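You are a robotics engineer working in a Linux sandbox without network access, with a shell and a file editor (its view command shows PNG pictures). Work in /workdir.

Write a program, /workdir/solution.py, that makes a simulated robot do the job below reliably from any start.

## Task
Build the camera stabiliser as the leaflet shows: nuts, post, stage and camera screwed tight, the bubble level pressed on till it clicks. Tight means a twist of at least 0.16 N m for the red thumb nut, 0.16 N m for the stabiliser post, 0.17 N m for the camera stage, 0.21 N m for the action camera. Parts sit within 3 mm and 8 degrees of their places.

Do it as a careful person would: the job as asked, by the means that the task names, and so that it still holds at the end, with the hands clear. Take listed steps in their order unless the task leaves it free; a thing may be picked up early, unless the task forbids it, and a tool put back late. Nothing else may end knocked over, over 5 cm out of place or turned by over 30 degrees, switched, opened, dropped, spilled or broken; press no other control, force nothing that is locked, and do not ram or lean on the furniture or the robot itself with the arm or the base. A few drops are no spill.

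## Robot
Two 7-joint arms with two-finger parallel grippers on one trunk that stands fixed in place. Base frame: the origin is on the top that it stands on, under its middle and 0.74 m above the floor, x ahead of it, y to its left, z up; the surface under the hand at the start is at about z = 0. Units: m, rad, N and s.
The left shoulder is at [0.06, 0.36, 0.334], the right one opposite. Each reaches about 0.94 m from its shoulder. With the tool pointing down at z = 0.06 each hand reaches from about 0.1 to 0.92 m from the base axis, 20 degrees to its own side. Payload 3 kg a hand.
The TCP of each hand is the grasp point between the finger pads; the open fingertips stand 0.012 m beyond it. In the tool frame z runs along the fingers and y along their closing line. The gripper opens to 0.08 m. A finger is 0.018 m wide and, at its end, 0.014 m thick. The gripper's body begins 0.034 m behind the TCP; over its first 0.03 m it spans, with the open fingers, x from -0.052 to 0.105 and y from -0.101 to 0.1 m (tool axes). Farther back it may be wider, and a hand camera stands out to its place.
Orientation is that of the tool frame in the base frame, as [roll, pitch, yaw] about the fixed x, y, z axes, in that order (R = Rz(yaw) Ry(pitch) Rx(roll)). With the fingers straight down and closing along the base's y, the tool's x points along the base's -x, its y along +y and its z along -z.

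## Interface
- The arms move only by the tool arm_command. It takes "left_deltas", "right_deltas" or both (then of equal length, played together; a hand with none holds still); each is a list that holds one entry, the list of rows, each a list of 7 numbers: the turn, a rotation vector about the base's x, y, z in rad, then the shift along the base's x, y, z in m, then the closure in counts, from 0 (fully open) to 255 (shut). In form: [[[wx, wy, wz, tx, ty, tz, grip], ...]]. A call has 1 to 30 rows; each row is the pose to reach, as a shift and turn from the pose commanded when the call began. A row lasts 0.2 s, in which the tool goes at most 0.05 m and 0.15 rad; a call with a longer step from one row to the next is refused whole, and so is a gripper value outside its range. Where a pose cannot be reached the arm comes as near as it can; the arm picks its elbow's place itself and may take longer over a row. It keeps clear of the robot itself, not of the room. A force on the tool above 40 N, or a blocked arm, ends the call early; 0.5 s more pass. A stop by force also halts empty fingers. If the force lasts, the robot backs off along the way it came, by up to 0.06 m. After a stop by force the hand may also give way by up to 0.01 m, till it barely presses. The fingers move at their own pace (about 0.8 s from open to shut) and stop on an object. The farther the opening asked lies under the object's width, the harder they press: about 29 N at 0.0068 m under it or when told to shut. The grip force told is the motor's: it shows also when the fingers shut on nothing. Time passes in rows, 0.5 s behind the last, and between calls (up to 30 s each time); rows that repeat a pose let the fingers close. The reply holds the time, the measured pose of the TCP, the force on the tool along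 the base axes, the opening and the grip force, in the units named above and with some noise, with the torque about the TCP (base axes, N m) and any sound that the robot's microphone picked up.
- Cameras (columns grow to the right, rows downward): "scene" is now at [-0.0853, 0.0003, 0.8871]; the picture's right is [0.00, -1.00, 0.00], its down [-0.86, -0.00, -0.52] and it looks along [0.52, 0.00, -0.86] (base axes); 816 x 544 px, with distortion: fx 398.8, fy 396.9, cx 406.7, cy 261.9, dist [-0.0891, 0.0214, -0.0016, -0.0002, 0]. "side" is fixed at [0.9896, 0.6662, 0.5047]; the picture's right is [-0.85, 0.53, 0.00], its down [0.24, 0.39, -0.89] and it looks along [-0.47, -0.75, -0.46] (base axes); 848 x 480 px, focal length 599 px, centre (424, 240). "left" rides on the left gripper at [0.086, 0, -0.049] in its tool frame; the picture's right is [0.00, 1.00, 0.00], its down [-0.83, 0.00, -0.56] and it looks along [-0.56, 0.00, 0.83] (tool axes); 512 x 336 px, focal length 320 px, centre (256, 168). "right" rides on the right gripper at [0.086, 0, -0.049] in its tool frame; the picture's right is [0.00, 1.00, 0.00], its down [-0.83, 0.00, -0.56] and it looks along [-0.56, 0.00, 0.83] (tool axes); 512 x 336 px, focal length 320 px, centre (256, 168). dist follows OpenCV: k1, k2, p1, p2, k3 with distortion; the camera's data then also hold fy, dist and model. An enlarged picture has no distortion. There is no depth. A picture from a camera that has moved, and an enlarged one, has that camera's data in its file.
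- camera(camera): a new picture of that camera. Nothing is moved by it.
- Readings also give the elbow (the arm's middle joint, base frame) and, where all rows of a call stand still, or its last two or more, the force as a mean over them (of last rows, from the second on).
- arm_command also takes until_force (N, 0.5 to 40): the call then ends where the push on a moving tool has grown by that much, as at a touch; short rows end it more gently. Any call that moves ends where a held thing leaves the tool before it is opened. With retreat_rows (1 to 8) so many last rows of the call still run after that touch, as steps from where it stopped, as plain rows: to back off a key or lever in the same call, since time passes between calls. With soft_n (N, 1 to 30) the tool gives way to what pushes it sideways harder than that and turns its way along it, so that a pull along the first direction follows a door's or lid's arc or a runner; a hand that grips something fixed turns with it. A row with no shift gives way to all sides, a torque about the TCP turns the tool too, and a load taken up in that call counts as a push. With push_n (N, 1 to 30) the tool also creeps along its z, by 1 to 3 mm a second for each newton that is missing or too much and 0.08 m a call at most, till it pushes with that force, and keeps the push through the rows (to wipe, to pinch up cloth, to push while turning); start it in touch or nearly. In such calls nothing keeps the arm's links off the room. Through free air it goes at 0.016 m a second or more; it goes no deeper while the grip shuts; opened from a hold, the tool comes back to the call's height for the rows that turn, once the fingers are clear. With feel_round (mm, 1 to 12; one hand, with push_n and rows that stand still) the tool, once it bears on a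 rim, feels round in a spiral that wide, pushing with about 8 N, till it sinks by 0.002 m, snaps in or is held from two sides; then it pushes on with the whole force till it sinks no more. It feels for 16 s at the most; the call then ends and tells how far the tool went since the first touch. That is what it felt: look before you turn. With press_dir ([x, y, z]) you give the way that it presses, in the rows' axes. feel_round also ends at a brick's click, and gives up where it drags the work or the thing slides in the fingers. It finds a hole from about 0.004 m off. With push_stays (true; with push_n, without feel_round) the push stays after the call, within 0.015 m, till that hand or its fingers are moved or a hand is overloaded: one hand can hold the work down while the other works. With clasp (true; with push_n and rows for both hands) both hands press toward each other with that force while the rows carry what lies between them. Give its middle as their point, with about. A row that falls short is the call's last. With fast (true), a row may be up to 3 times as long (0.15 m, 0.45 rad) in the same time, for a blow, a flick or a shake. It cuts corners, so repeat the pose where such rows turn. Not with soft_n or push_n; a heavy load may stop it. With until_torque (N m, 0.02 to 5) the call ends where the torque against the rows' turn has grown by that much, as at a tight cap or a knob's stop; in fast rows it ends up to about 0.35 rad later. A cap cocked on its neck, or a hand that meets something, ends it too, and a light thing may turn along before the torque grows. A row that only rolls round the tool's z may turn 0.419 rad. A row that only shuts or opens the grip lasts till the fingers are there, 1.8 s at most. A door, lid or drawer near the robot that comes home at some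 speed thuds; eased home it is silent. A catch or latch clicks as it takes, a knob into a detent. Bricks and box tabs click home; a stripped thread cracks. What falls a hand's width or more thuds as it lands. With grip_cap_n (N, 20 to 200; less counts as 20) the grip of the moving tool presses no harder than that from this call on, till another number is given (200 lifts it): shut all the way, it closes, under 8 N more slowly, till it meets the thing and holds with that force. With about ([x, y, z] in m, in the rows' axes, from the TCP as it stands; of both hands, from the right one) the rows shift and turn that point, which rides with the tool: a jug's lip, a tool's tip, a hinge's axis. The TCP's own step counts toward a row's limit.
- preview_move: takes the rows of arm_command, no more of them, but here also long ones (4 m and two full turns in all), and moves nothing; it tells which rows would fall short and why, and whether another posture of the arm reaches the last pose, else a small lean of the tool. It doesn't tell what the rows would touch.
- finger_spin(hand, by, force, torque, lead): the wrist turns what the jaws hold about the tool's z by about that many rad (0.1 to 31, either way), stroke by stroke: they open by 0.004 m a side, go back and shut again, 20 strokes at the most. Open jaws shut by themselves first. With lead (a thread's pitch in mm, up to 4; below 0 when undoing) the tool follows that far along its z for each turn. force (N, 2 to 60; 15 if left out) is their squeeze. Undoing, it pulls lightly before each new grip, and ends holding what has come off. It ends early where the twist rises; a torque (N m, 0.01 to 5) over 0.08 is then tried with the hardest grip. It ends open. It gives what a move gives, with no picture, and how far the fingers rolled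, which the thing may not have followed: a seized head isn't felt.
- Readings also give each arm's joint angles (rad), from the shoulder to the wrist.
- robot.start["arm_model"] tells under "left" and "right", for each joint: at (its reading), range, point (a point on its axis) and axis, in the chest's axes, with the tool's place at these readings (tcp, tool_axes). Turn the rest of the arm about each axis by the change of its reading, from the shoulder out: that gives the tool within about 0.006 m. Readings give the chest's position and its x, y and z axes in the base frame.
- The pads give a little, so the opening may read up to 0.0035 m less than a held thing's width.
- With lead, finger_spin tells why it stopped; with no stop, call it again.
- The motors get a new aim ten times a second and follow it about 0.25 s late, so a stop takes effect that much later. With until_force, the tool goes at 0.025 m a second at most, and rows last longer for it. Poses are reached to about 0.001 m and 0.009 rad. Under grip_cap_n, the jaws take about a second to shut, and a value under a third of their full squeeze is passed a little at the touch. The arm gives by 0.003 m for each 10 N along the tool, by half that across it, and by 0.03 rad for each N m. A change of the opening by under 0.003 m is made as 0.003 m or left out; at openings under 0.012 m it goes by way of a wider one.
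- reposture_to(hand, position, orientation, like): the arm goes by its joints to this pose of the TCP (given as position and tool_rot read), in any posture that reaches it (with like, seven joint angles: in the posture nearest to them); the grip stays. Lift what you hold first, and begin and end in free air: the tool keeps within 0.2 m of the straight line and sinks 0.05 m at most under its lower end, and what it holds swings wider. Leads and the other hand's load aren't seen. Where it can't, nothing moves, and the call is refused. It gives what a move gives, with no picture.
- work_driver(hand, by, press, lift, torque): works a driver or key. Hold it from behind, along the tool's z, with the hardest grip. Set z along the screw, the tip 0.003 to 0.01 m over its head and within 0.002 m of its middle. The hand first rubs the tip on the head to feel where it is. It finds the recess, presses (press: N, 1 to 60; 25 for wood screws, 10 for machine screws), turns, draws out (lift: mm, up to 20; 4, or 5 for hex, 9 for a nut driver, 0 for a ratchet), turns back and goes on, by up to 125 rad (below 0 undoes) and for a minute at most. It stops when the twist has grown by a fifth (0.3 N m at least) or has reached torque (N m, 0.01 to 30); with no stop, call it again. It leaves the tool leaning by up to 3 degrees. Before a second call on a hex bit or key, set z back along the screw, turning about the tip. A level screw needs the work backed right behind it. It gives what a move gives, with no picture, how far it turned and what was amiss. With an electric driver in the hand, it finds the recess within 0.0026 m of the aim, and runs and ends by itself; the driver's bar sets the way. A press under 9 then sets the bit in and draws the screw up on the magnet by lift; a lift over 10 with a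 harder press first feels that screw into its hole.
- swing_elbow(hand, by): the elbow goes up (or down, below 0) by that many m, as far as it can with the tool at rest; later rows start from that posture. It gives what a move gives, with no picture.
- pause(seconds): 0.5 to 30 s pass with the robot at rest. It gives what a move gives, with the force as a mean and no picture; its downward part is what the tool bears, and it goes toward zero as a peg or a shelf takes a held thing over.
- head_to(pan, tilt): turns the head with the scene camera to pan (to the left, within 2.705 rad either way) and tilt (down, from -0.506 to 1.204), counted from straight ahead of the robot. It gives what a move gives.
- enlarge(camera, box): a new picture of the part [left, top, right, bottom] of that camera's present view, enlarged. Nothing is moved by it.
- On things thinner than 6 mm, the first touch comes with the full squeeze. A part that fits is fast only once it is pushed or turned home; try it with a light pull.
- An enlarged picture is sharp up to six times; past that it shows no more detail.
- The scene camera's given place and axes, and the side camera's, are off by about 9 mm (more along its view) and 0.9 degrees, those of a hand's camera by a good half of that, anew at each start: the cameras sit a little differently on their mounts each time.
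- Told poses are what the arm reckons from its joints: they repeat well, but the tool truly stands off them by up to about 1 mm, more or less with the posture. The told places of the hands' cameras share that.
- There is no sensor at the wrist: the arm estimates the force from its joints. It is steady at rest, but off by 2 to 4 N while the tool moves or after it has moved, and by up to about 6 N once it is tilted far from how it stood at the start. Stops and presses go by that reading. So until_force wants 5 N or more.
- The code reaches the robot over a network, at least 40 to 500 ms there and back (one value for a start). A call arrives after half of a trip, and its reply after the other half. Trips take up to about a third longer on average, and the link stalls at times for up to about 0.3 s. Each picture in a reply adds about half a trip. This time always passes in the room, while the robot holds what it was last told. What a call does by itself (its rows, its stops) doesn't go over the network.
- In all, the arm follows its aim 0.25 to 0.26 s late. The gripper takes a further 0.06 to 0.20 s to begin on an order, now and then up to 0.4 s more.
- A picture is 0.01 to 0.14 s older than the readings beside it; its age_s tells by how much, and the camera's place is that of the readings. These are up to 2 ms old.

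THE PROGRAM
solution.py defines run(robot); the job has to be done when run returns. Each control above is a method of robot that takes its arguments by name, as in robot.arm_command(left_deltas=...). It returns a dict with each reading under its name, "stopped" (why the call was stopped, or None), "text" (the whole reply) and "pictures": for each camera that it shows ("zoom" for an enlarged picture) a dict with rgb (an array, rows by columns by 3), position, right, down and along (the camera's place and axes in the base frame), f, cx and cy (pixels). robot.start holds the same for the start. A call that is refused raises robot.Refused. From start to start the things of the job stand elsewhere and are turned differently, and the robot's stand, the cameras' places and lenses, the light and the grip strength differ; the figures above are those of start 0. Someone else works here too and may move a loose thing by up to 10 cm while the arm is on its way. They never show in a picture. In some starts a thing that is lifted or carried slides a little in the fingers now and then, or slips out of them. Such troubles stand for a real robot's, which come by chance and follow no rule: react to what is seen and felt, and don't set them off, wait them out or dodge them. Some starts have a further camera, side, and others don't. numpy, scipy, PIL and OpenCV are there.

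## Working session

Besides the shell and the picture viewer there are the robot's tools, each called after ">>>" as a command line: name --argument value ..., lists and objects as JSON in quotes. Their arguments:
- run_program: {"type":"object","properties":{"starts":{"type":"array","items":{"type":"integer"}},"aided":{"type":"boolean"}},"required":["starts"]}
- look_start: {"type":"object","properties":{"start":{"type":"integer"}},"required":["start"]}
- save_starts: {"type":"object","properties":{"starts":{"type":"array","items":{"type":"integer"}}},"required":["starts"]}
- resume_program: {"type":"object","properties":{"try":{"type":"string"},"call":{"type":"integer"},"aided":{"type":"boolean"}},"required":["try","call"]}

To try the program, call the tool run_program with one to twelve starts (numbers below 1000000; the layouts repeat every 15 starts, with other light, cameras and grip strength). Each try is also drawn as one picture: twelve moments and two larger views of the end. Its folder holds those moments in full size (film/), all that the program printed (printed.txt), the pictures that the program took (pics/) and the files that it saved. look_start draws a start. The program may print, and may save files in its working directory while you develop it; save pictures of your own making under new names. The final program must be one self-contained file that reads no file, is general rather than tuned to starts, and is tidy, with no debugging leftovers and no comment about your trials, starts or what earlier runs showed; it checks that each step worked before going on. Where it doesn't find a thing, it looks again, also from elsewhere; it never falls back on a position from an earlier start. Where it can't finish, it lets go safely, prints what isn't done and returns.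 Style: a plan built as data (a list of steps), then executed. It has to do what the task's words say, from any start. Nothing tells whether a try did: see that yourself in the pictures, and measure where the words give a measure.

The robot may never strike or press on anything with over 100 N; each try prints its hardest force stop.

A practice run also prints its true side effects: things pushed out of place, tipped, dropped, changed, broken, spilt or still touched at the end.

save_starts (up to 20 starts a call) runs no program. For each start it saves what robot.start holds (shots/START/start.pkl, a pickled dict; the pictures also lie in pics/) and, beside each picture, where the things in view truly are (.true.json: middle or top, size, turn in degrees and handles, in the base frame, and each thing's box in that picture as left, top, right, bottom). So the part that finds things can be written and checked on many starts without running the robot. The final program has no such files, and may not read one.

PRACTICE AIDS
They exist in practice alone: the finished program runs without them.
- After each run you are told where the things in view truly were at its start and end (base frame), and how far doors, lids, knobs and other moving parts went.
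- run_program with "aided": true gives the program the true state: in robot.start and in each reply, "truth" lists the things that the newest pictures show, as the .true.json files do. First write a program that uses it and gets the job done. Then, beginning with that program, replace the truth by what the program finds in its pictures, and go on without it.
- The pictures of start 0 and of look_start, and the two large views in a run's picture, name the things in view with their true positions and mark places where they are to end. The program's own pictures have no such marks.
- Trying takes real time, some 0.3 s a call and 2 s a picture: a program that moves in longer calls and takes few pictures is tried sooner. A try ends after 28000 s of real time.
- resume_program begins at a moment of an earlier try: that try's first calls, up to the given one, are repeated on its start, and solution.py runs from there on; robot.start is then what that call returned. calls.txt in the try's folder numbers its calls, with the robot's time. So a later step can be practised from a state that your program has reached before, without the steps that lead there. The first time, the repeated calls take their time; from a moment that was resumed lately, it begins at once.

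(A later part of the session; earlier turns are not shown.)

```bash
cd /workdir; cat src/d_arm.py src/e_grasps.py
```

```text
# ---------------------------------------------------------------------------- the robot

FULL_GAP, FINGERTIP, PALM = 0.08, 0.012, 0.034
HAND_CAMERA = (0.086, 0, -0.049)
DOWN = np.diag([-1.0, 1.0, -1.0])
ROW_SHIFT, ROW_TURN, ROW_ROLL, MOST_ROWS = 0.045, 0.14, 0.41, 30
REST_POSTURE = [-0.35, -0.52, -0.32, 2.48, -0.17, 1.15, 0.03]
SAFE_HEIGHT = 0.38


@lru_cache(maxsize=None)
def hand_spheres(gap_mm):
    """Spheres that fill the hand: rows of x, y, z and radius in the tool's frame."""
    rows = []
    for side, z in product((1, -1), (10, 4, -2, -8, -15, -22, -29)):
        thickness = 14 + 0.28 * (10 - z)
        rows += [(x, side * (gap_mm / 2 + y), z, 2) for x in (-7, 7) for y in (2, thickness - 2)]
        rows += [(0, side * (gap_mm + thickness) / 2, min(z, 5), 7)]
    rows += [(x, y, -47, 13) for x in (-9, 9) for y in np.linspace(-89, 89, 16)]
    rows += [(0, y, z, 30) for z in (-66, -84) for y in np.linspace(-73, 73, 9)]
    rows += [(-38, y, z, 16) for y in (-8, 8) for z in (-63, -74)] + [(-49, y, -48, 4) for y in (-16, 0, 16)]
    rows += [(94, 0, -62, 25), (74, 0, -75, 15), (55, 0, -86, 15), (36, 0, -93, 15)]
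    rows += [(0, y, -132, 32) for y in (-60, 60)] + [(0, 0, z, 50) for z in range(-130, -290, -30)]
    return np.array(rows) * MM


def placed(spheres, poses):
    return np.vstack([np.c_[pose(spheres[:, :3]), spheres[:, 3]] for pose in poses])


def hand_at(pose, gap):
    return placed(hand_spheres(round(gap / MM)), [pose])


def distance_between(spheres, points):
    return (norm(spheres[:, None, :3] - points) - spheres[:, 3:]).min()


def lean_and_roll(a, b):
    """The turn from a to b, split into a swing of the z axis and a roll about it."""
    lean = swing(a.axis, b.axis)
    return lean, turn_vector(b.R @ (turn(lean) @ a.R).T) @ b.axis


def line(a, b, shift=ROW_SHIFT, angle=ROW_TURN, winding=0):
    """Evenly spaced poses after a, up to b, with so many more whole rolls on the way."""
    lean, roll = lean_and_roll(a, b)
    roll += winding * 2 * np.pi
    count = int(max(norm(b.p - a.p) / shift, np.hypot(norm(lean), roll) / angle)) + 1
    return [Pose(a.p + (b.p - a.p) * s, turn(lean * s) @ turn(a.axis * roll * s) @ a.R)
            for s in np.arange(1, count + 1) / count]


def raised(pose, height):
    return pose.shifted(Z * max(0.0, height - pose.p[2]))


class Chain:
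    """The kinematics of an arm."""

    def __init__(self, model, chest):
        self.zero, self.range = np.array(model["at"]), np.array(model["range"])
        self.points, self.axes = chest(model["point"]), unit(np.array(model["axis"])) @ chest.R.T
        self.tool = chest @ Pose(model["tcp"], Rotation.from_matrix(np.transpose(model["tool_axes"])).as_matrix())

    def forward(self, q):
        """The tool's pose, and a point on each joint's axis with its direction."""
        link, points, axes = Pose(), [], []
        for point, axis, angle in zip(self.points, self.axes, q - self.zero):
            points.append(link(point))
            axes.append(link.R @ axis)
            R = turn(axis * angle)
            link = link @ Pose(point - R @ point, R)
        return link @ self.tool, np.array(points), np.array(axes)

    def follow(self, q, poses):
        """The last posture and the spheres that the arm sweeps; no posture if out of reach."""
        swept = []
        for pose in poses:
            before = q
            for _ in range(2):
                tool, points, axes = self.forward(q)
                J = np.vstack([np.cross(axes, tool.p - points).T, axes.T])
                miss = np.r_[pose.p - tool.p, cv2.Rodrigues(pose.R @ tool.R.T)[0].ravel()]
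                q = q + J.T @ np.linalg.solve(J @ J.T + 1e-6 * np.eye(6), miss)
            at_limit = (q < self.range[:, 0] + 0.08) & (q < before) | (q > self.range[:, 1] - 0.08) & (q > before)
            if at_limit.any() or q[3] < min(0.7, before[3]) or np.abs(q - before).max() > 0.4:
                return None, None
            forearm, inward = np.linspace(points[3], points[5], 6), -axes[5] * np.sign(points[1, 1])
            swept += [np.linspace(points[1], points[3], 5), forearm + 0.075 * inward, forearm - 0.015 * inward,
                      points[6:]]
        return q, np.insert(np.vstack(swept), 3, 0.06, axis=1)


class Course:
    """A motion that is played through on the models. It is false once it has met an obstacle."""

    def __init__(self, arm, gap=None):
        self.arm, self.pose, self.q, self.load = arm, arm.pose, arm.q, arm.load
        self.gap, self.rows, self.in_reach = gap or arm.gap, [], True
        self.own_base, self.other_arm = arm.middle_line()[:6], arm.other.middle_line()

    def __bool__(self):
        return self.q is not None

    def but(self, **changes):
        course = copy(self)
        vars(course).update(changes)
        return course

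    def is_clear(self, poses, margin, close_to=()):
        spheres = hand_spheres(round(self.gap / MM))
        if self.load and not close_to:
            hull = self.load.hull[::len(self.load.kind.hull) // 80 + 1]
            spheres = np.vstack([spheres, np.insert(hull, 3, MM, axis=1)])
        return self.arm.bench.is_clear(placed(spheres, poses), margin, close_to)

    def straight(self, goal, margin=CLOSE, close_to=(), winding=0):
        if not (self and self.is_clear([goal], margin, close_to)
                and self.is_clear(line(self.pose, goal, 0.01, 0.08, winding), margin, close_to)):
            return self.but(q=None)
        rows = line(self.pose, goal, winding=winding)
        q, links = self.arm.chain.follow(self.q, rows)
        if q is None:
            return self.but(q=None, in_reach=False)
        hand = placed(hand_spheres(80)[::3], rows)
        if not (self.arm.bench.is_clear(links, margin) and distance_between(hand, self.own_base) > 0.11
                and distance_between(np.vstack([hand, links]), self.other_arm) > 0.135):
            return self.but(q=None)
        return self.but(pose=goal, q=q, rows=[*self.rows, *rows, goal])

    def travel(self, goal, margin=WIDE):
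        """Up, across and down, as low as the things on the way allow."""
        if not self or not self.is_clear([goal], CLOSE):
            return self.but(q=None)
        for winding in (0, -np.sign(lean_and_roll(self.pose, goal)[1])):
            lowest = min(self.pose.p[2], goal.p[2])
            for height in np.arange(lowest, max(lowest, SAFE_HEIGHT) + 0.05, 0.04):
                up, over = raised(self.pose, height), raised(goal, height)
                course = self.straight(up, HAIR) if height > self.pose.p[2] else self
                course = course.straight(over, margin, winding=winding)
                course = course.straight(goal) if height > goal.p[2] else course
                if course:
                    return course
                if not course.in_reach:
                    break
        return self.but(q=None)

    def roll_room(self, sense):
        """How far the wrist can still roll, anticlockwise (1) or clockwise (-1) seen from above."""
        rising = int(sense * self.arm.chain.forward(self.q)[2][6, 2] > 0)
        return max(0.0, abs(self.arm.chain.range[6, rising] - self.q[6]) - 0.15)


class Camera:
    def __init__(self, robot, name, bench):
        self.robot, self.name, self.bench = robot, name, bench
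        picture = robot.start["pictures"][name]
        self.f, self.size = picture["f"], np.array(picture["rgb"].shape[1::-1])
        self.centre = np.array([picture["cx"], picture["cy"]])
        self.mount, self.mat_colour = Pose(), MAT_COLOUR * 255
        self.offset = np.zeros(3)  # between the places told with its pictures and those that the arm reckons

    def snap(self, told, points):
        """An enlarged view of some points, from the camera's told pose."""
        local = (told @ self.mount).local(points)
        pixels = np.clip(self.centre + self.f * local[:, :2] / np.maximum(local[:, 2:], 0.01), 0, self.size)
        half = self.size / 2 * np.clip((np.ptp(pixels, axis=0) / self.size).max(), 1 / 6, 1)
        middle = np.clip((pixels.min(0) + pixels.max(0)) / 2, half, self.size - half)
        box = np.r_[middle - half, middle + half].round().astype(int).tolist()
        picture = self.robot.enlarge(camera=self.name, box=box)["pictures"]["zoom"]
        return View({**picture, "position": picture["position"] - self.offset}, self.mount, self.mat_colour)

    def balance(self, view):
        """Takes the mat's colour from a view that shows enough of it."""
        pixels = np.array(list(product(np.linspace(0.05, 0.95, 16), repeat=2))) * view.size
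        points = view.on_plane(pixels, MAT_HEIGHT + MM)
        bare = (self.bench.outside(points) < -0.015) & view.in_sight(points, self.bench.things)
        if bare.mean() > 0.25:
            view.mat_colour = self.mat_colour = view.colour_at(points[bare])
        return view


class Arm:
    def __init__(self, robot, side, bench):
        self.robot, self.side, self.bench, start = robot, side, bench, robot.start
        chest = Pose(start["chest position"], np.transpose(start["chest axes"]))
        self.chain = Chain(start["arm_model"][side], chest)
        self.shoulder, self.other, self.clicked = self.chain.points[1], None, False
        self.read(start)
        self.aim, self.closure = self.pose, 0.0  # what was last commanded
        self.load = None                         # the held part, in the tool's frame
        self.camera, self.calibrated = Camera(robot, side, bench), False
        told = camera_pose(start["pictures"][side])
        self.lens = Pose(HAND_CAMERA, self.pose.R.T @ told.R)
        self.camera.offset = told.p - self.pose(HAND_CAMERA)
        outward = np.sign(self.shoulder[1])
        self.berth = Pose(self.shoulder * (1, 1, 0) + (0.3, 0.26 * outward, 0.36), turn(Z * 0.6 * outward) @ DOWN)

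    def read(self, reply):
        def own(name):
            return np.array(reply[f"{self.side}_{name}"])

        self.pose = Pose(own("position"), Rotation.from_euler("xyz", own("tool_rot")).as_matrix())
        self.q, self.gap = own("joint angles"), float(own("finger_gap"))
        self.force, self.torque = own("wrist_force"), own("ft_torque")
        self.clicked |= "click" in reply["text"] or "snap" in reply["text"]

    def middle_line(self):
        """Points along the arm, from its base to its wrist."""
        corners = [self.shoulder * (1, 1, 0), *self.chain.forward(self.q)[1][1:6:2]]
        return np.vstack([np.linspace(a, b, 6) for a, b in zip(corners, corners[1:])])

    def follow(self, poses, **options):
        """Sends poses as rows. Returns why the arm was stopped, if it was."""
        for first in range(0, len(poses), MOST_ROWS):
            chunk = poses[first:first + MOST_ROWS]
            rows = [[*turn_vector(pose.R @ self.aim.R.T).tolist(), *(pose.p - self.aim.p).tolist(), self.closure]
                    for pose in chunk]
            reply = self.robot.arm_command(**{f"{self.side}_deltas": [rows]}, **options)
            self.read(reply)
            if reply["stopped"] and "until_force" in options and len(poses) > 1:
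                way = unit(chunk[-1].p - self.aim.p)
                self.aim = self.aim.shifted(way * (way @ (self.pose.p - self.aim.p)))
            else:
                self.aim = self.pose if reply["stopped"] or "push_n" in options else chunk[-1]
            if self.load and (self.gap < 0.004 or "left the tool" in str(reply["stopped"])):
                name, self.load = self.load.kind.name, None
                raise Failed(f"the {name} slipped out of the fingers")
            if reply["stopped"]:
                return reply["stopped"]
        return None

    def go(self, goal, shift=ROW_SHIFT, **options):
        return self.follow(line(self.aim, goal, shift), **options)

    def run(self, course):
        if not course:
            raise Failed("found no free way")
        if not self.load:
            self.closure = closure_for(course.gap)
        self.relax()
        if self.follow(course.rows) or norm(self.pose.p - course.pose.p) > 0.006:
            raise Failed("the arm was held up on its way")

    def relax(self):
        """In free air: takes the measured pose for the commanded one if the two have parted."""
        if norm(self.pose.p - self.aim.p) > 1.3 * MM or norm(turn_vector(self.pose.R @ self.aim.R.T)) > 0.6 * DEG:
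            self.aim = self.pose

    def settle(self, goal, tip):
        """Comes down to a pose in free air, and again till a point of the tool is well placed."""
        self.go(goal, 0.01)
        for _ in range(2):
            miss = (self.pose(tip) - goal(tip)) * (1, 1, 0)
            if norm(miss) > 0.5 * MM:
                self.aim = self.aim.shifted(0.7 * miss)
                self.follow([goal.shifted(Z * z * MM) for z in (6, 6, 3, 0)])

    def set_gap(self, gap):
        self.closure = closure_for(gap)
        self.follow([self.aim])

    def roll(self, angle, rate=ROW_ROLL, sink=0.0, about=None, **options):
        """Turns about the upright through a point, or through the tool, and sinks meanwhile."""
        about = self.aim.p if about is None else about
        if norm((about - self.aim.p)[:2]) > 0.1 * MM or angle_between(self.aim.axis, -Z) > DEG:
            rate = min(rate, ROW_TURN)
        count = int(abs(angle) / rate) + 1
        return self.follow([self.aim.turned(Z * angle * s, about).shifted(-Z * sink * s)
                            for s in np.arange(1, count + 1) / count], **options)

    def snap(self, points):
        view = self.camera.snap(self.pose @ self.lens, points)
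        view.tool = view.told @ self.lens.inverse()
        view.in_the_way = [Thing(FINGER, view.tool @ upright(Y * side * self.gap / 2, np.arccos(side)))
                           for side in (1, -1)]
        return self.camera.balance(view)

    def park(self):
        """Takes the hand out of the head camera's view and the other arm's way."""
        if norm(self.pose.p - self.berth.p) > 0.01:
            self.aim = self.pose
            inward = unit((self.shoulder - self.pose.p) * (1, 1, 0))
            beyond_reach = max(0.0, norm((self.shoulder - self.pose.p)[:2]) - 0.65)
            over = raised(self.pose, SAFE_HEIGHT - 0.1)
            self.follow(line(self.pose, over) + line(over, raised(over, SAFE_HEIGHT).shifted(inward * beyond_reach)))
            angles = Rotation.from_matrix(self.berth.R).as_euler("xyz")
            try:
                self.read(self.robot.reposture_to(hand=self.side, position=self.berth.p.tolist(),
                                                  orientation=angles.tolist(), like=REST_POSTURE))
            except self.robot.Refused:
                self.run(Course(self).travel(self.berth))
            self.aim = self.pose


def closure_for(gap):
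    return float(np.clip(255 * (1 - gap / FULL_GAP), 0, 255))

# ---------------------------------------------------------------------------- taking and laying down

BACK_OFF = 0.055


@dataclass
class Grasp:
    pose: Pose
    gap: float
    width: float
    load: Thing               # the part in the tool's frame
    margin: float
    cost: float

    @property
    def before(self):
        return self.pose.shifted(-self.pose.axis * BACK_OFF)


def tool_axes(thing, grip):
    """The orientations in which the fingers can close on a grip."""
    axis = thing.pose.axis
    if grip.axis is None:
        level = unit(swing(Z, axis)) if abs(axis[2]) < 0.999 else thing.pose.R[:, 0]
        closings = [turn(axis * a * DEG) @ level for a in range(0, 360, 15)]
    else:
        closings = [sign * thing.pose.R @ grip.axis for sign in (1, -1)]
    for y in closings:
        if abs(y[2]) < 0.6:
            down = unit(y * y[2] - Z)
            leans = range(-50, 51, 10) if abs(y[2]) < 0.1 or grip.axis is not None else [0]
            for z in [turn(y * a * DEG) @ down for a in leans] + [-axis] * bool(abs(y @ axis) < 0.01 and axis[2] > 0.5):
                yield np.column_stack([np.cross(y, z), y, z])


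def grasps(bench, thing, to_mount, aside=0.0):
    """The free ways to take a thing, the best first; `to_mount` keeps those it can be mounted with.

    Where the fingers have no room at its middle, it is taken a little aside.
    """
    found = []
    for grip in thing.kind.grips:
        for R in tool_axes(thing, grip):
            tilt = angle_between(R[:, 2], -thing.pose.axis) / DEG
            camera_above = R[:, 0] @ thing.pose.axis > -0.1
            if to_mount and not (grip.tilt and grip.tilt[0] <= tilt <= grip.tilt[1] and camera_above):
                continue
            for shallow, play in product((0, 3, 5, 7, 8.5, 9.5, 10.5), (14, 8)):
                if tilt < 1 and grip.at[2] + shallow < FINGERTIP / MM + grip.floor:
                    continue
                pose = Pose(thing.pose(np.array(grip.at) * MM) - R[:, 2] * shallow * MM + R[:, 0] * aside, R)
                gap = min(FULL_GAP, (grip.width + play) * MM)
                if not bench.is_clear(hand_at(pose, gap), CLOSE, [thing]):
                    continue
                swept = np.vstack([hand_at(pose.shifted(-R[:, 2] * d), gap) for d in np.linspace(0, BACK_OFF, 7)])
                margin = next((m for m in (WIDE, 0.01, CLOSE) if bench.is_clear(swept, m, [thing])), None)
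                if margin:
                    cost = (0.5 * angle_between(R[:, 2], -Z) + abs(R[2, 1]) + 0.03 * shallow + 0.03 * (14 - play)
                            + 50 * (WIDE - margin) + 40 * bench.intrusion(swept))
                    load = thing.moved(pose.inverse())
                    found.append(Grasp(pose, gap, grip.width * MM, load, margin, cost))
                    break
    if not (found or to_mount or aside):
        found = grasps(bench, thing, False, 4 * MM) + grasps(bench, thing, False, -4 * MM)
    return sorted(found, key=lambda g: g.cost)


def landings(load, R, gap):
    """Ways to lay a held part down over the origin: (cost, tool pose), the best first.

    Rests from which the part can be mounted are cheap. It may be let go a little tilted or high.
    """
    kind, found = load.kind, []
    spins = [turn(Z * a * DEG) for a in range(0, 360, 15 if kind.round else 360)]
    for up in {tuple((spin @ rest).round(6)) for rest in (*kind.ready, *kind.rests) for spin in spins}:
        full = swing(R @ load.pose.R @ up, Z)
        to_go = min(angle_between(np.array(up), ready) for ready in kind.ready)
        for left in np.linspace(0, kind.steady * DEG, 5 if to_go < DEG else 1) if norm(full) < 2 else ():
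            tool = Pose(R=turn(full * max(0.0, 1 - left / max(norm(full), 1e-6))) @ R)
            part, hand = load.moved(tool), hand_at(tool, gap)
            lowest = part.hull[:, 2].min()
            drop = max(0.0, lowest - (hand[:, 2] - hand[:, 3]).min() + 2 * MM)
            if drop < 6 * MM and left <= norm(full):
                cost = 3 * to_go + 2 * left + 250 * drop + 0.1 * norm(full) + 0.5 * angle_between(tool.axis, -Z)
                found.append((cost, tool.shifted(-np.r_[part.centre[:2], lowest - drop])))
    return sorted(found, key=lambda f: f[0])


def free_spots(bench, kind, shoulder):
    """Bare places on the mat, well apart, the roomiest first. An arm should not pass the work to get there."""
    x, y = MAT.solids[1].half[:2] - kind.radius - 0.015
    spots = bench.mat.pose(grid((-x, x, 0.015), (-y, y, 0.015), MAT_HEIGHT))
    room = np.min([t.distance(spots + Z * min(t.top - 0.02, 0.09)) - (0.07 if t.top > 0.08 else 0)
                   for t in bench.apart_from(bench.mat)], axis=0) - kind.radius
    ways, work = (spots - shoulder)[:, :2], (bench.foot.centre - shoulder)[:2]
    passing = norm(work - ways * np.minimum(ways @ work / norm(ways) ** 2, 1)[:, None])
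    cost = 0.15 * np.abs(norm(ways) - 0.5) - np.minimum(room, 0.05) - np.minimum(passing, 0.18)
    chosen = []
    for spot in spots[np.argsort(cost)]:
        if len(chosen) < 12 and all(norm(spot - other) > 0.05 for other in chosen):
            chosen.append(spot)
    return chosen
```

```bash
cd /workdir; sed -n 1,400p src/f_job.py
```

```text
# ---------------------------------------------------------------------------- the job

THREAD_PITCH = 1.25 * MM
HOVER = 0.045
TOLERANCE = 2.5 * MM
TOUCH, PULL, PRESS = 8, 6, 30  # N
BEARS = 0.09                  # N m that no freely running thread takes
NUDGE = 0.05                  # rad


def around(point, radius):
    return point + radius * np.vstack([np.eye(3), -np.eye(3)])


class Eyes:
    """Finds things and keeps the model of the bench up to date."""

    def __init__(self, robot, bench, arms):
        self.robot, self.bench, self.arms = robot, bench, arms
        self.head, self.head_pose = Camera(robot, "scene", bench), None
        self.dismissed = []

    def from_head(self, centre, width):
        return self.head.snap(self.head_pose, centre + np.outer((-0.5, 0.5), Y * width))

    def halves(self):
        return [self.from_head(self.bench.mat.pose.p * (0.93, 1, 0) + Y * y, 0.74) for y in (-0.21, 0.21)]

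    def first_survey(self):
        """Finds the mat, the foot and the leaflet, and tunes the head camera on the mat's edges."""
        bench = self.bench
        for arm in self.arms:
            arm.park()
        self.robot.head_to(pan=0, tilt=1.0)
        self.head_pose = camera_pose(self.robot.camera(camera="scene")["pictures"]["scene"])
        wide = self.from_head(X * 0.42, 1.3)
        wide.mat_colour = self.head.mat_colour = wide.colour_at(grid((0.4, 0.6, 0.02), (-0.2, 0.2, 0.02), 0))
        ahead = grid((0.3, 0.7, 0.01), (-0.55, 0.55, 0.01), 0)
        bench.mat = bench.candidates(wide, MAT, wide.middle_of("mat", ahead), [])[0]
        halves = self.halves()
        sheet = Thing(Kind("sheet", MAT.solids[:1]), bench.mat.pose)
        self.head.mount = fit([sheet], [v.only("mat") for v in halves], (40, 25, 15, 8, 4, 3),
                              (30, 30, 0, 0, 0, 5), mount=True)
        bench.mat.pose = sheet.pose
        for view in (wide, *halves):
            view.pose = view.told @ self.head.mount
        between_arms = grid((0.1, 0.3, 0.005), (-0.27, 0.27, 0.005), 0.14)
        bench.fixtures = bench.candidates(wide, LEAFLET, wide.middle_of("paper", between_arms), [])[:1]
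        self.find_foot(wide, halves)
        for thing in bench.recognise(halves, {PEG: 1, **{k: k.count for k in PARTS}}, bench.in_area, bench.things):
            (bench.fixtures if thing.kind is PEG else bench.loose).append(thing)

    def find_foot(self, wide, halves):
        bench = self.bench
        found = bench.recognise([wide], {FOOT: 1}, bench.in_area, [bench.mat, *bench.fixtures])
        if not found:
            raise Failed("the foot is not to be seen")
        fit(found, halves, (3, 2, 2), (10, 10, 0, 0, 0, 2))
        pose = upright(found[0].pose.p, np.pi / 2 + wrapped(found[0].pose.yaw - np.pi / 2, np.pi))
        bench.built = bench.built or [Thing(FOOT, pose)]
        bench.move_work(pose)

    def lacking(self):
        there = [t.kind for t in (*self.bench.built, *self.bench.loose)]
        return {kind: kind.count - there.count(kind) for kind in PARTS if kind.count > there.count(kind)}

    def unsearched(self, points):
        return self.bench.in_area(points) & np.all([norm((points - p)[..., :2]) > 0.015 for p in self.dismissed], 0)

    def forget(self, thing):
        """Strikes a part off the list; if it was doubtful, its place is passed over from now on."""
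        self.bench.loose.remove(thing)
        if thing.score < CLEAR:
            self.dismissed.append(thing.centre)

    def survey(self):
        """Looks the whole bench over again with the head camera."""
        bench = self.bench
        for arm in self.arms:
            arm.park()
        halves = self.halves()
        if self.seek_work(halves, (0,))[0] < CLEAR:
            self.find_foot(self.from_head(bench.mat.pose.p, 1.1), halves)
        bench.loose = [t for t in bench.loose if likeness([t], halves, bench.apart_from(t)) > CLEAR]
        bench.loose += bench.recognise(halves, self.lacking(), self.unsearched, bench.things)

    def search(self, kind):
        """Sweeps the bench with the hand cameras till a part of this kind turns up."""
        bench = self.bench
        for y, x in product(np.linspace(-0.42, 0.42, 7), (-0.13, 0.11)):
            place = bench.mat.pose((y, x, MAT_HEIGHT))
            arm = self.take(self.nearest_arms(place)[0])
            try:
                view = self.look(arm, around(place, 0.16), 0.32)
            except OutOfReach:
                continue
            found = bench.recognise([view], self.lacking(), self.unsearched, bench.things)
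            bench.loose += [thing for thing in found if thing.score > (PLAUSIBLE + CLEAR) / 2]
            if any(t.kind is kind for t in bench.loose):
                return

    def nearest_arms(self, point):
        return sorted(self.arms, key=lambda arm: norm(arm.shoulder - point))

    def take(self, arm):
        """Clears the field for one arm."""
        arm.other.park()
        return arm

    def look(self, arm, points, distance, thing=None, unlike=None, lean=0, margin=WIDE):
        """Brings the hand camera to where it sees the points, or a thing among them, and takes a view."""
        centre = (points.min(0) + points.max(0)) / 2
        sights = thing.hull[::7] if thing else centre + (points - centre) * 0.1 + Z * 0.02
        others = self.bench.apart_from(thing, self.bench.mat)
        options = []
        for yaw, farther, tip in product(np.arange(0, 360, 30) * DEG, (0, 0.05, 0.11, 0.18), {lean, 20, -15}):
            R = turn(Z * yaw) @ turn(-Y * tip * DEG) @ DOWN
            pose = Pose(centre - R @ arm.lens(Z * (distance + farther)), R)
            if Course(arm).is_clear([pose], margin):
                cost = 6 * farther + 0.02 * abs(tip - lean) + 0.1 * abs(lean_and_roll(arm.pose, pose)[1])
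                cost += 0.15 * abs(wrapped(yaw)) + 4 * hidden(sights, pose(arm.lens.p), others).mean()
                ray = np.insert(np.linspace(centre, pose(arm.lens.p), 8), 3, 0.01, axis=1)
                cost += 60 * self.bench.intrusion(np.vstack([hand_at(pose.shifted(-Z * 0.02), FULL_GAP), ray]))
                if unlike:
                    cost += 2 * max(0.0, 0.8 - angle_between(unlike.pose.axis, R @ arm.lens.axis))
                options.append((cost, pose))
        for _, pose in sorted(options, key=lambda o: o[0]):
            course = Course(arm, FULL_GAP).travel(pose, margin)
            if course:
                arm.run(course)
                return arm.snap(points)
        raise OutOfReach("found no place to look from")

    def calibrate(self, arm):
        """Finds how a hand camera sits on its mount, from views all round the foot."""
        bench, views = self.bench, []
        first = not any(a.calibrated for a in self.arms)
        seen_from_head, others = bench.foot.pose, bench.apart_from(bench.mat, bench.foot)
        view = self.look(arm, around(bench.foot.centre, 0.16), 0.27, bench.foot, margin=0.035)
        foot = bench.candidates(view, FOOT, view.project(bench.foot.centre), others)[0]
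        if foot.score < PLAUSIBLE:
            raise Failed("the foot is not where it was")
        views.append(view)
        outward = np.sign(arm.shoulder[1])
        for yaw, tip, distance, along in ((55, 0, 0.2, 0.06), (30, 25, 0.22, -0.07), (0, 0, 0.14, -0.07),
                                          (-10, -12, 0.15, 0.07), (-50, 20, 0.2, 0.07), (-90, 0, 0.24, 0),
                                          (-130, 10, 0.18, -0.06), (-175, 0, 0.16, 0.03)):
            for farther in (0, 0.04, 0.08, 0.13):
                R = turn(Z * yaw * DEG * outward) @ turn(-Y * tip * DEG) @ DOWN
                pose = Pose(foot.centre + Y * along - R @ arm.lens(Z * (distance + farther)), R)
                course = Course(arm, FULL_GAP).travel(pose, 0.035)
                if course and course.is_clear([pose], 0.03):
                    arm.run(course)
                    views.append(arm.snap(np.vstack([foot.hull, around(foot.centre, 0.12)])))
                    fit([foot], views[-1:], (12, 8, 4), (10, 10, 0, 0, 0, 3), others)
                    arm.camera.mount = fit([foot], views, (10, 6, 3, 2), (10, 10, 0.3, 0, 0, 2), others, mount=True)
                    break
        arm.camera.mount = fit([foot], views, (2, 1.5, 1, 1), (3, 3, 0.3, 0, 0, 1), others, mount=True)
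        if len(views) < 5 or min(likeness([foot], [v], others) for v in views) < PLAUSIBLE:
            arm.camera.mount = Pose()
            raise Failed("the views of the foot do not agree")
        arm.calibrated = True
        yaw = seen_from_head.yaw + wrapped(foot.pose.yaw - seen_from_head.yaw, np.pi)
        motion = upright(np.r_[foot.pose.p[:2], MAT_HEIGHT], yaw) @ seen_from_head.inverse()
        head_was_off = first and norm(foot.pose.p - seen_from_head.p) < 0.03
        for thing in bench.things if head_was_off else bench.built:
            thing.pose = motion @ thing.pose
        if head_was_off:
            self.head.mount = self.head_pose.inverse() @ motion @ self.head_pose @ self.head.mount

    def examine(self, arm, thing):
        """Measures a loose part from two sides, and brings its neighbours up to date."""
        bench, kind, place = self.bench, thing.kind, thing.centre
        first = self.look(arm, around(place, 0.12), 0.17 + 1.5 * kind.radius, thing)

        def near(points):
            return norm((points - place)[..., :2]) < 0.115

        stale = [t for t in bench.loose if t is thing or norm((t.centre - place)[:2]) < 0.09 and t.kind is not POST
                 and first.in_sight(t.hull[::7], bench.apart_from(t, bench.mat)).mean() > 0.7]
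        found = bench.recognise([first], Counter(t.kind for t in stale), near, bench.apart_from(*stale), stale)
        for old, new in sorted(product(stale, found), key=lambda pair: norm(pair[0].centre - pair[1].centre)):
            if old.kind is new.kind and old in stale and new in found:
                old.pose, old.score = new.pose, new.score
                stale.remove(old)
                found.remove(new)
        if thing in stale:
            self.forget(thing)
            raise Failed(f"the {kind.name} is not where it was seen")
        views = [first, self.look(arm, around(thing.centre, kind.radius + 0.025), 0.13 + 1.5 * kind.radius, thing, first)]
        others = bench.apart_from(thing)
        anchor = thing.pose(kind.solids[0].pose.p)
        guesses = [bench.candidates(view, kind, view.project(anchor), others) for view in views]
        crossing = nearest_to_rays([v.eye for v in views], [g[0].centre for g in guesses])
        guesses = [g.moved(Pose(crossing - g.centre)) for g in (*guesses[0][:3], *guesses[1][:3])] + [copy(thing)]
        guesses += [Thing(kind, thing.pose.turned(axis * np.pi, anchor)) for axis in thing.pose.R.T]
        for guess in guesses:
            fit([guess], views, (5, 3, 2, 1.5, 1), (4, 4, 4, 8, 8, 8), others)
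            guess.score = likeness([guess], views, others)
        best = max(guesses, key=lambda g: g.score)
        if min(likeness([best], [view], others) for view in views) < PLAUSIBLE:
            self.forget(thing)
            raise Failed(f"the two views of the {kind.name} do not agree")
        if kind.reversible and best.pose.axis[2] < 0:
            best.pose = best.pose.turned(best.pose.R[:, 0] * np.pi, best.centre)
        if best.pose.tilt < 3 * DEG:
            best.pose = best.pose.turned(swing(best.pose.axis, Z), best.centre)
        height = bench.height_over_ground(kind, best.pose)
        thing.pose, thing.score = best.pose.shifted(-Z * height * (abs(height) < 2.5 * MM)), best.score

    def seek_work(self, views, yaws, also_hiding=()):
        """The likeness and the foot's pose of the work's best fit, begun from these turns. The handle swings freely."""
        bench, found = self.bench, []
        rigid = [t for t in bench.built if t.kind is not HANDLE]
        others = [*bench.apart_from(bench.mat, *rigid), *also_hiding]
        for yaw in yaws:
            work = [t.moved(Pose().turned(Z * yaw * DEG, bench.foot.pose.p)) for t in rigid]
            fit(work, views, (8, 5, 3, 2, 1) if found else (4, 3, 2, 1), (4, 4, 0, 0, 0, 2), others)
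            found.append((likeness(work, views, others, enough=60) * (0.85 if found else 1), work[0].pose))
            if found[-1][0] > CLEAR:
                break
        return max(found, key=lambda f: f[0])

    def follow_work(self, view, also_hiding=()):
        """Follows the work, which stands loose on the mat and may be dragged round."""
        score, pose = self.seek_work([view], (0, 0, 4, 8, 14, *range(-4, -165, -6)), also_hiding)
        if score < PLAUSIBLE:
            raise Failed("the work is not where it was")
        self.bench.move_work(pose)

    def relate(self, part, pivot):
        """Finds with the head camera how a held part hangs over the work, turned about the upright through a pivot."""
        bench = self.bench
        view = self.from_head((part.centre + bench.foot.centre) / 2, 0.36)
        score, seen = self.seek_work([view], (0, 0), [part])
        if score < PLAUSIBLE or norm(seen.p - bench.foot.pose.p) > 6 * MM:
            raise Failed("the work is not where it was")
        view.pose = view.pose.shifted(bench.foot.pose.p - seen.p)
        part = copy(part)
        fit([part], [view], (4, 3, 2, 1.5), (0.3, 0.7, 0.3, 0, 0, 2), bench.things, about=pivot)
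        return part


def nearest_to_rays(eyes, points):
    across = [np.eye(3) - np.outer(d, d) for d in unit(np.array(points) - eyes)]
    return np.linalg.solve(sum(across) + 1e-3 * np.eye(3), sum(A @ p for A, p in zip(across, points)) + 1e-3 * points[0])


class Job:
    def __init__(self, robot, plan):
        self.robot, self.bench, self.to_do = robot, Bench(), list(plan)
        self.arms = [Arm(robot, side, self.bench) for side in ("right", "left")]
        self.arms[1].other, self.arms[0].other = self.arms
        self.eyes = Eyes(robot, self.bench, self.arms)
        self.missed = []     # the poses of grasps that did not work
        self.pending = None  # the part that is on its pin but not yet known to be home

    # ---- places

    def seat(self, step):
        return self.bench.foot.pose @ Pose(np.array(step.seat) * MM)

    def pin(self, step):
        """The built part that carries a step's pin, and the pin's tip in that part's frame."""
        seat, tips = self.seat(step), []
        for thing in self.bench.built:
            on_axis = norm(seat.local(thing.hull)[:, :2]) < 2 * MM
            if on_axis.any():
                tips.append((np.r_[seat.p[:2], thing.hull[on_axis, 2].max()], thing))
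        tip, thing = max(tips, key=lambda t: t[0][2])
        return thing, thing.pose.local(tip)

    @contextmanager
    def foreseen(self, thing):
        """The bench as it will be when a loose part has its turn."""
        bench = self.bench
        now = bench.built, bench.loose
        earlier = [step for step in takewhile(lambda step: step.kind is not thing.kind, self.to_do) if step.seat]
        bench.built = [*bench.built, *(Thing(step.kind, self.seat(step)) for step in earlier)]
        bench.loose = [thing, *(t for t in bench.loose if t is not thing and all(s.kind is not t.kind for s in earlier))]
        try:
            yield
        finally:
            bench.built, bench.loose = now

    # ---- taking and laying down

    def effort(self, arm, grasp):
        """What speaks against a grasp: its own cost, the wrist's way there, and earlier misses like it."""
        pose = grasp.pose
        misses = sum(norm(p.p - pose.p) < 0.02 and angle_between(p.axis, pose.axis) < 15 * DEG
                     and abs(p.R[:, 1] @ pose.R[:, 1]) > 0.9 for p in self.missed)
        return grasp.cost + 0.08 * abs(lean_and_roll(arm.pose, pose)[1]) + 2 * misses

    def way_to_grasp(self, arm, thing, grasp):
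        """The course to just before a grasp, and the one that goes on till the part is lifted."""
        before = Course(arm, grasp.gap).but(load=None).travel(grasp.before)
        lifted = before.straight(grasp.pose, close_to=[thing])
        return before, lifted.straight(grasp.pose.shifted(Z * BACK_OFF), HAIR, [thing]).but(load=grasp.load)

    def mounting_grasp(self, arm, thing, step, tries=24):
        """A grasp with which a part can be brought to its seat, and the course to it, if there is one."""
        for grasp in sorted(grasps(self.bench, thing, True), key=lambda g: self.effort(arm, g))[:tries]:
            course, lifted = self.way_to_grasp(arm, thing, grasp)
            with self.bench.without(thing):
                if lifted and self.way_to_seat(lifted, step):
                    return grasp, course
        return None

    def restaging_grasp(self, arm, thing, tries=200):
        """The grasp after which a part can be laid down best, the course to it and its cost, if there is one."""
        ranked = []
        for grasp in grasps(self.bench, thing, False):
            ways = landings(grasp.load, grasp.pose.R, grasp.gap)
            if ways:
                ranked.append((ways[0][0] + self.effort(arm, grasp), grasp))
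        for cost, grasp in sorted(ranked, key=lambda r: r[0])[:tries]:
            course, lifted = self.way_to_grasp(arm, thing, grasp)
            if lifted:
                return grasp, course, cost
        return None

    def work_left(self, arm, thing):
        """What it would cost to get a part that lies so ready for mounting: nothing if it is."""
        with self.foreseen(thing):
            if self.mounting_grasp(arm, thing, next(s for s in self.to_do if s.kind is thing.kind), 6):
                return 0
            return 1 + (self.restaging_grasp(arm, thing, 10) or [99])[-1]

    def grip(self, arm, thing, grasp, course):
        """Goes to a part, takes a last look at it and closes the fingers on it."""
        arm.run(course)
        others = self.bench.apart_from(thing)
        view, seen = arm.snap(around(thing.centre, thing.kind.radius + 0.012)), copy(thing)
        fit([seen], [view], (3, 2, 1), (1.5, 1.5, 0.2, 0, 0, 0 if thing.kind.round else 2), others)
        if view.in_sight(seen.hull, others).mean() > 0.5 and likeness([seen], [view], others) < PLAUSIBLE:
            raise Failed(f"the {thing.kind.name} has moved")
        goal = seen.pose @ thing.pose.inverse() @ grasp.pose
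        arm.go(goal.shifted(-goal.axis * (BACK_OFF - 0.01)))
        self.missed.append(goal)
        if all(arm.go(goal, step, until_force=TOUCH) and (goal.p - arm.pose.p) @ goal.axis > 2.5 * MM
               for step in (0.01, 0.003)):
            raise Failed(f"the fingers met something on their way to the {thing.kind.name}")
        arm.set_gap(0)
        if abs(arm.gap - grasp.width + 1.5 * MM) > 3.5 * MM:
            raise Failed(f"the fingers did not close well on the {thing.kind.name}")
        self.missed.pop()
        arm.load = seen.moved(arm.pose.inverse())
        arm.load.pose = arm.load.pose.shifted(Y * (grasp.load.pose.p - arm.load.pose.p))

    def lift(self, arm, thing):
        self.bench.loose.remove(thing)
        if thing.kind is POST and thing.pose.tilt < DEG:
            self.bench.fixtures.append(Thing(PIN, thing.pose))
        arm.go(arm.aim.shifted(Z * 0.02), 0.007)
        if arm.go(arm.aim.shifted(Z * (BACK_OFF - 0.02)), 0.02):
            raise Failed(f"the {thing.kind.name} does not come up")

    def measure_load(self, arm, view):
        """Finds how the held part lies in the fingers now, and returns it in the base frame."""
        part = arm.load.moved(view.tool)
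        spin = 0 if part.kind.round and part.pose.tilt < 0.2 else 4
        fit([part], [view], (5, 3, 2, 1.5, 1), (2, 2, 2, 4, 4, spin), about=view.tool.p)
        if view.in_sight(part.hull, []).mean() > 0.25:
            if likeness([part], [view]) < PLAUSIBLE * 0.6:
                raise Failed(f"the {part.kind.name} does not lie in the fingers as it should")
            arm.load = part.moved(view.tool.inverse())
        return arm.load.moved(view.tool)

    def let_go(self, arm):
        """Opens the fingers and backs off."""
        arm.load = None
        arm.set_gap(min(FULL_GAP, arm.gap + 0.012))
        arm.go(arm.aim.shifted(-arm.aim.axis * BACK_OFF), 0.02)

    def placings(self, arm):
        """Ways to put the held part on a free spot: the course there, the tool's pose and how it comes to lie."""
        bench, load, gap = self.bench, arm.load, min(FULL_GAP, arm.gap + 0.012)
        spots = free_spots(bench, load.kind, arm.shoulder)
        for (_, landing), spot in product(landings(load, arm.pose.R, gap)[:10], spots):
            poses, back = [upright(spot, yaw) @ landing for yaw in np.arange(0, 360, 30) * DEG], unit(arm.shoulder - spot)
            for pose in sorted(poses, key=lambda p: abs(lean_and_roll(arm.pose, p)[1]) + 2 * p.axis @ back):
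                part, hand = load.moved(pose), Course(arm, gap)
                away = line(pose, pose.shifted(-pose.axis * BACK_OFF), 0.01)
                if not (hand.is_clear([pose, *away], 0.01, [part])
                        and bench.is_clear(np.insert(part.hull + Z * 3 * MM, 3, 0, axis=1), 0.012, [part])):
                    continue
                course = hand.travel(pose.shifted(Z * 0.035))
                if course.straight(pose, close_to=[part]).straight(away[-1], close_to=[part]):
                    up = max((*load.kind.ready, *load.kind.rests), key=lambda up: part.pose.R[2] @ up)
                    part.pose = part.pose.turned(swing(part.pose.R @ up, Z), part.centre)
                    yield course, pose, part.moved(Pose(-Z * bench.height_over_ground(part.kind, part.pose)))

    def lay_down(self, arm):
        """Puts the held part on the mat, as nearly ready for mounting as can be."""
        options = []
        for course, pose, part in islice(self.placings(arm), 16):
            options.append((self.work_left(arm, part), course, pose, part))
            if not options[-1][0]:
                break
```

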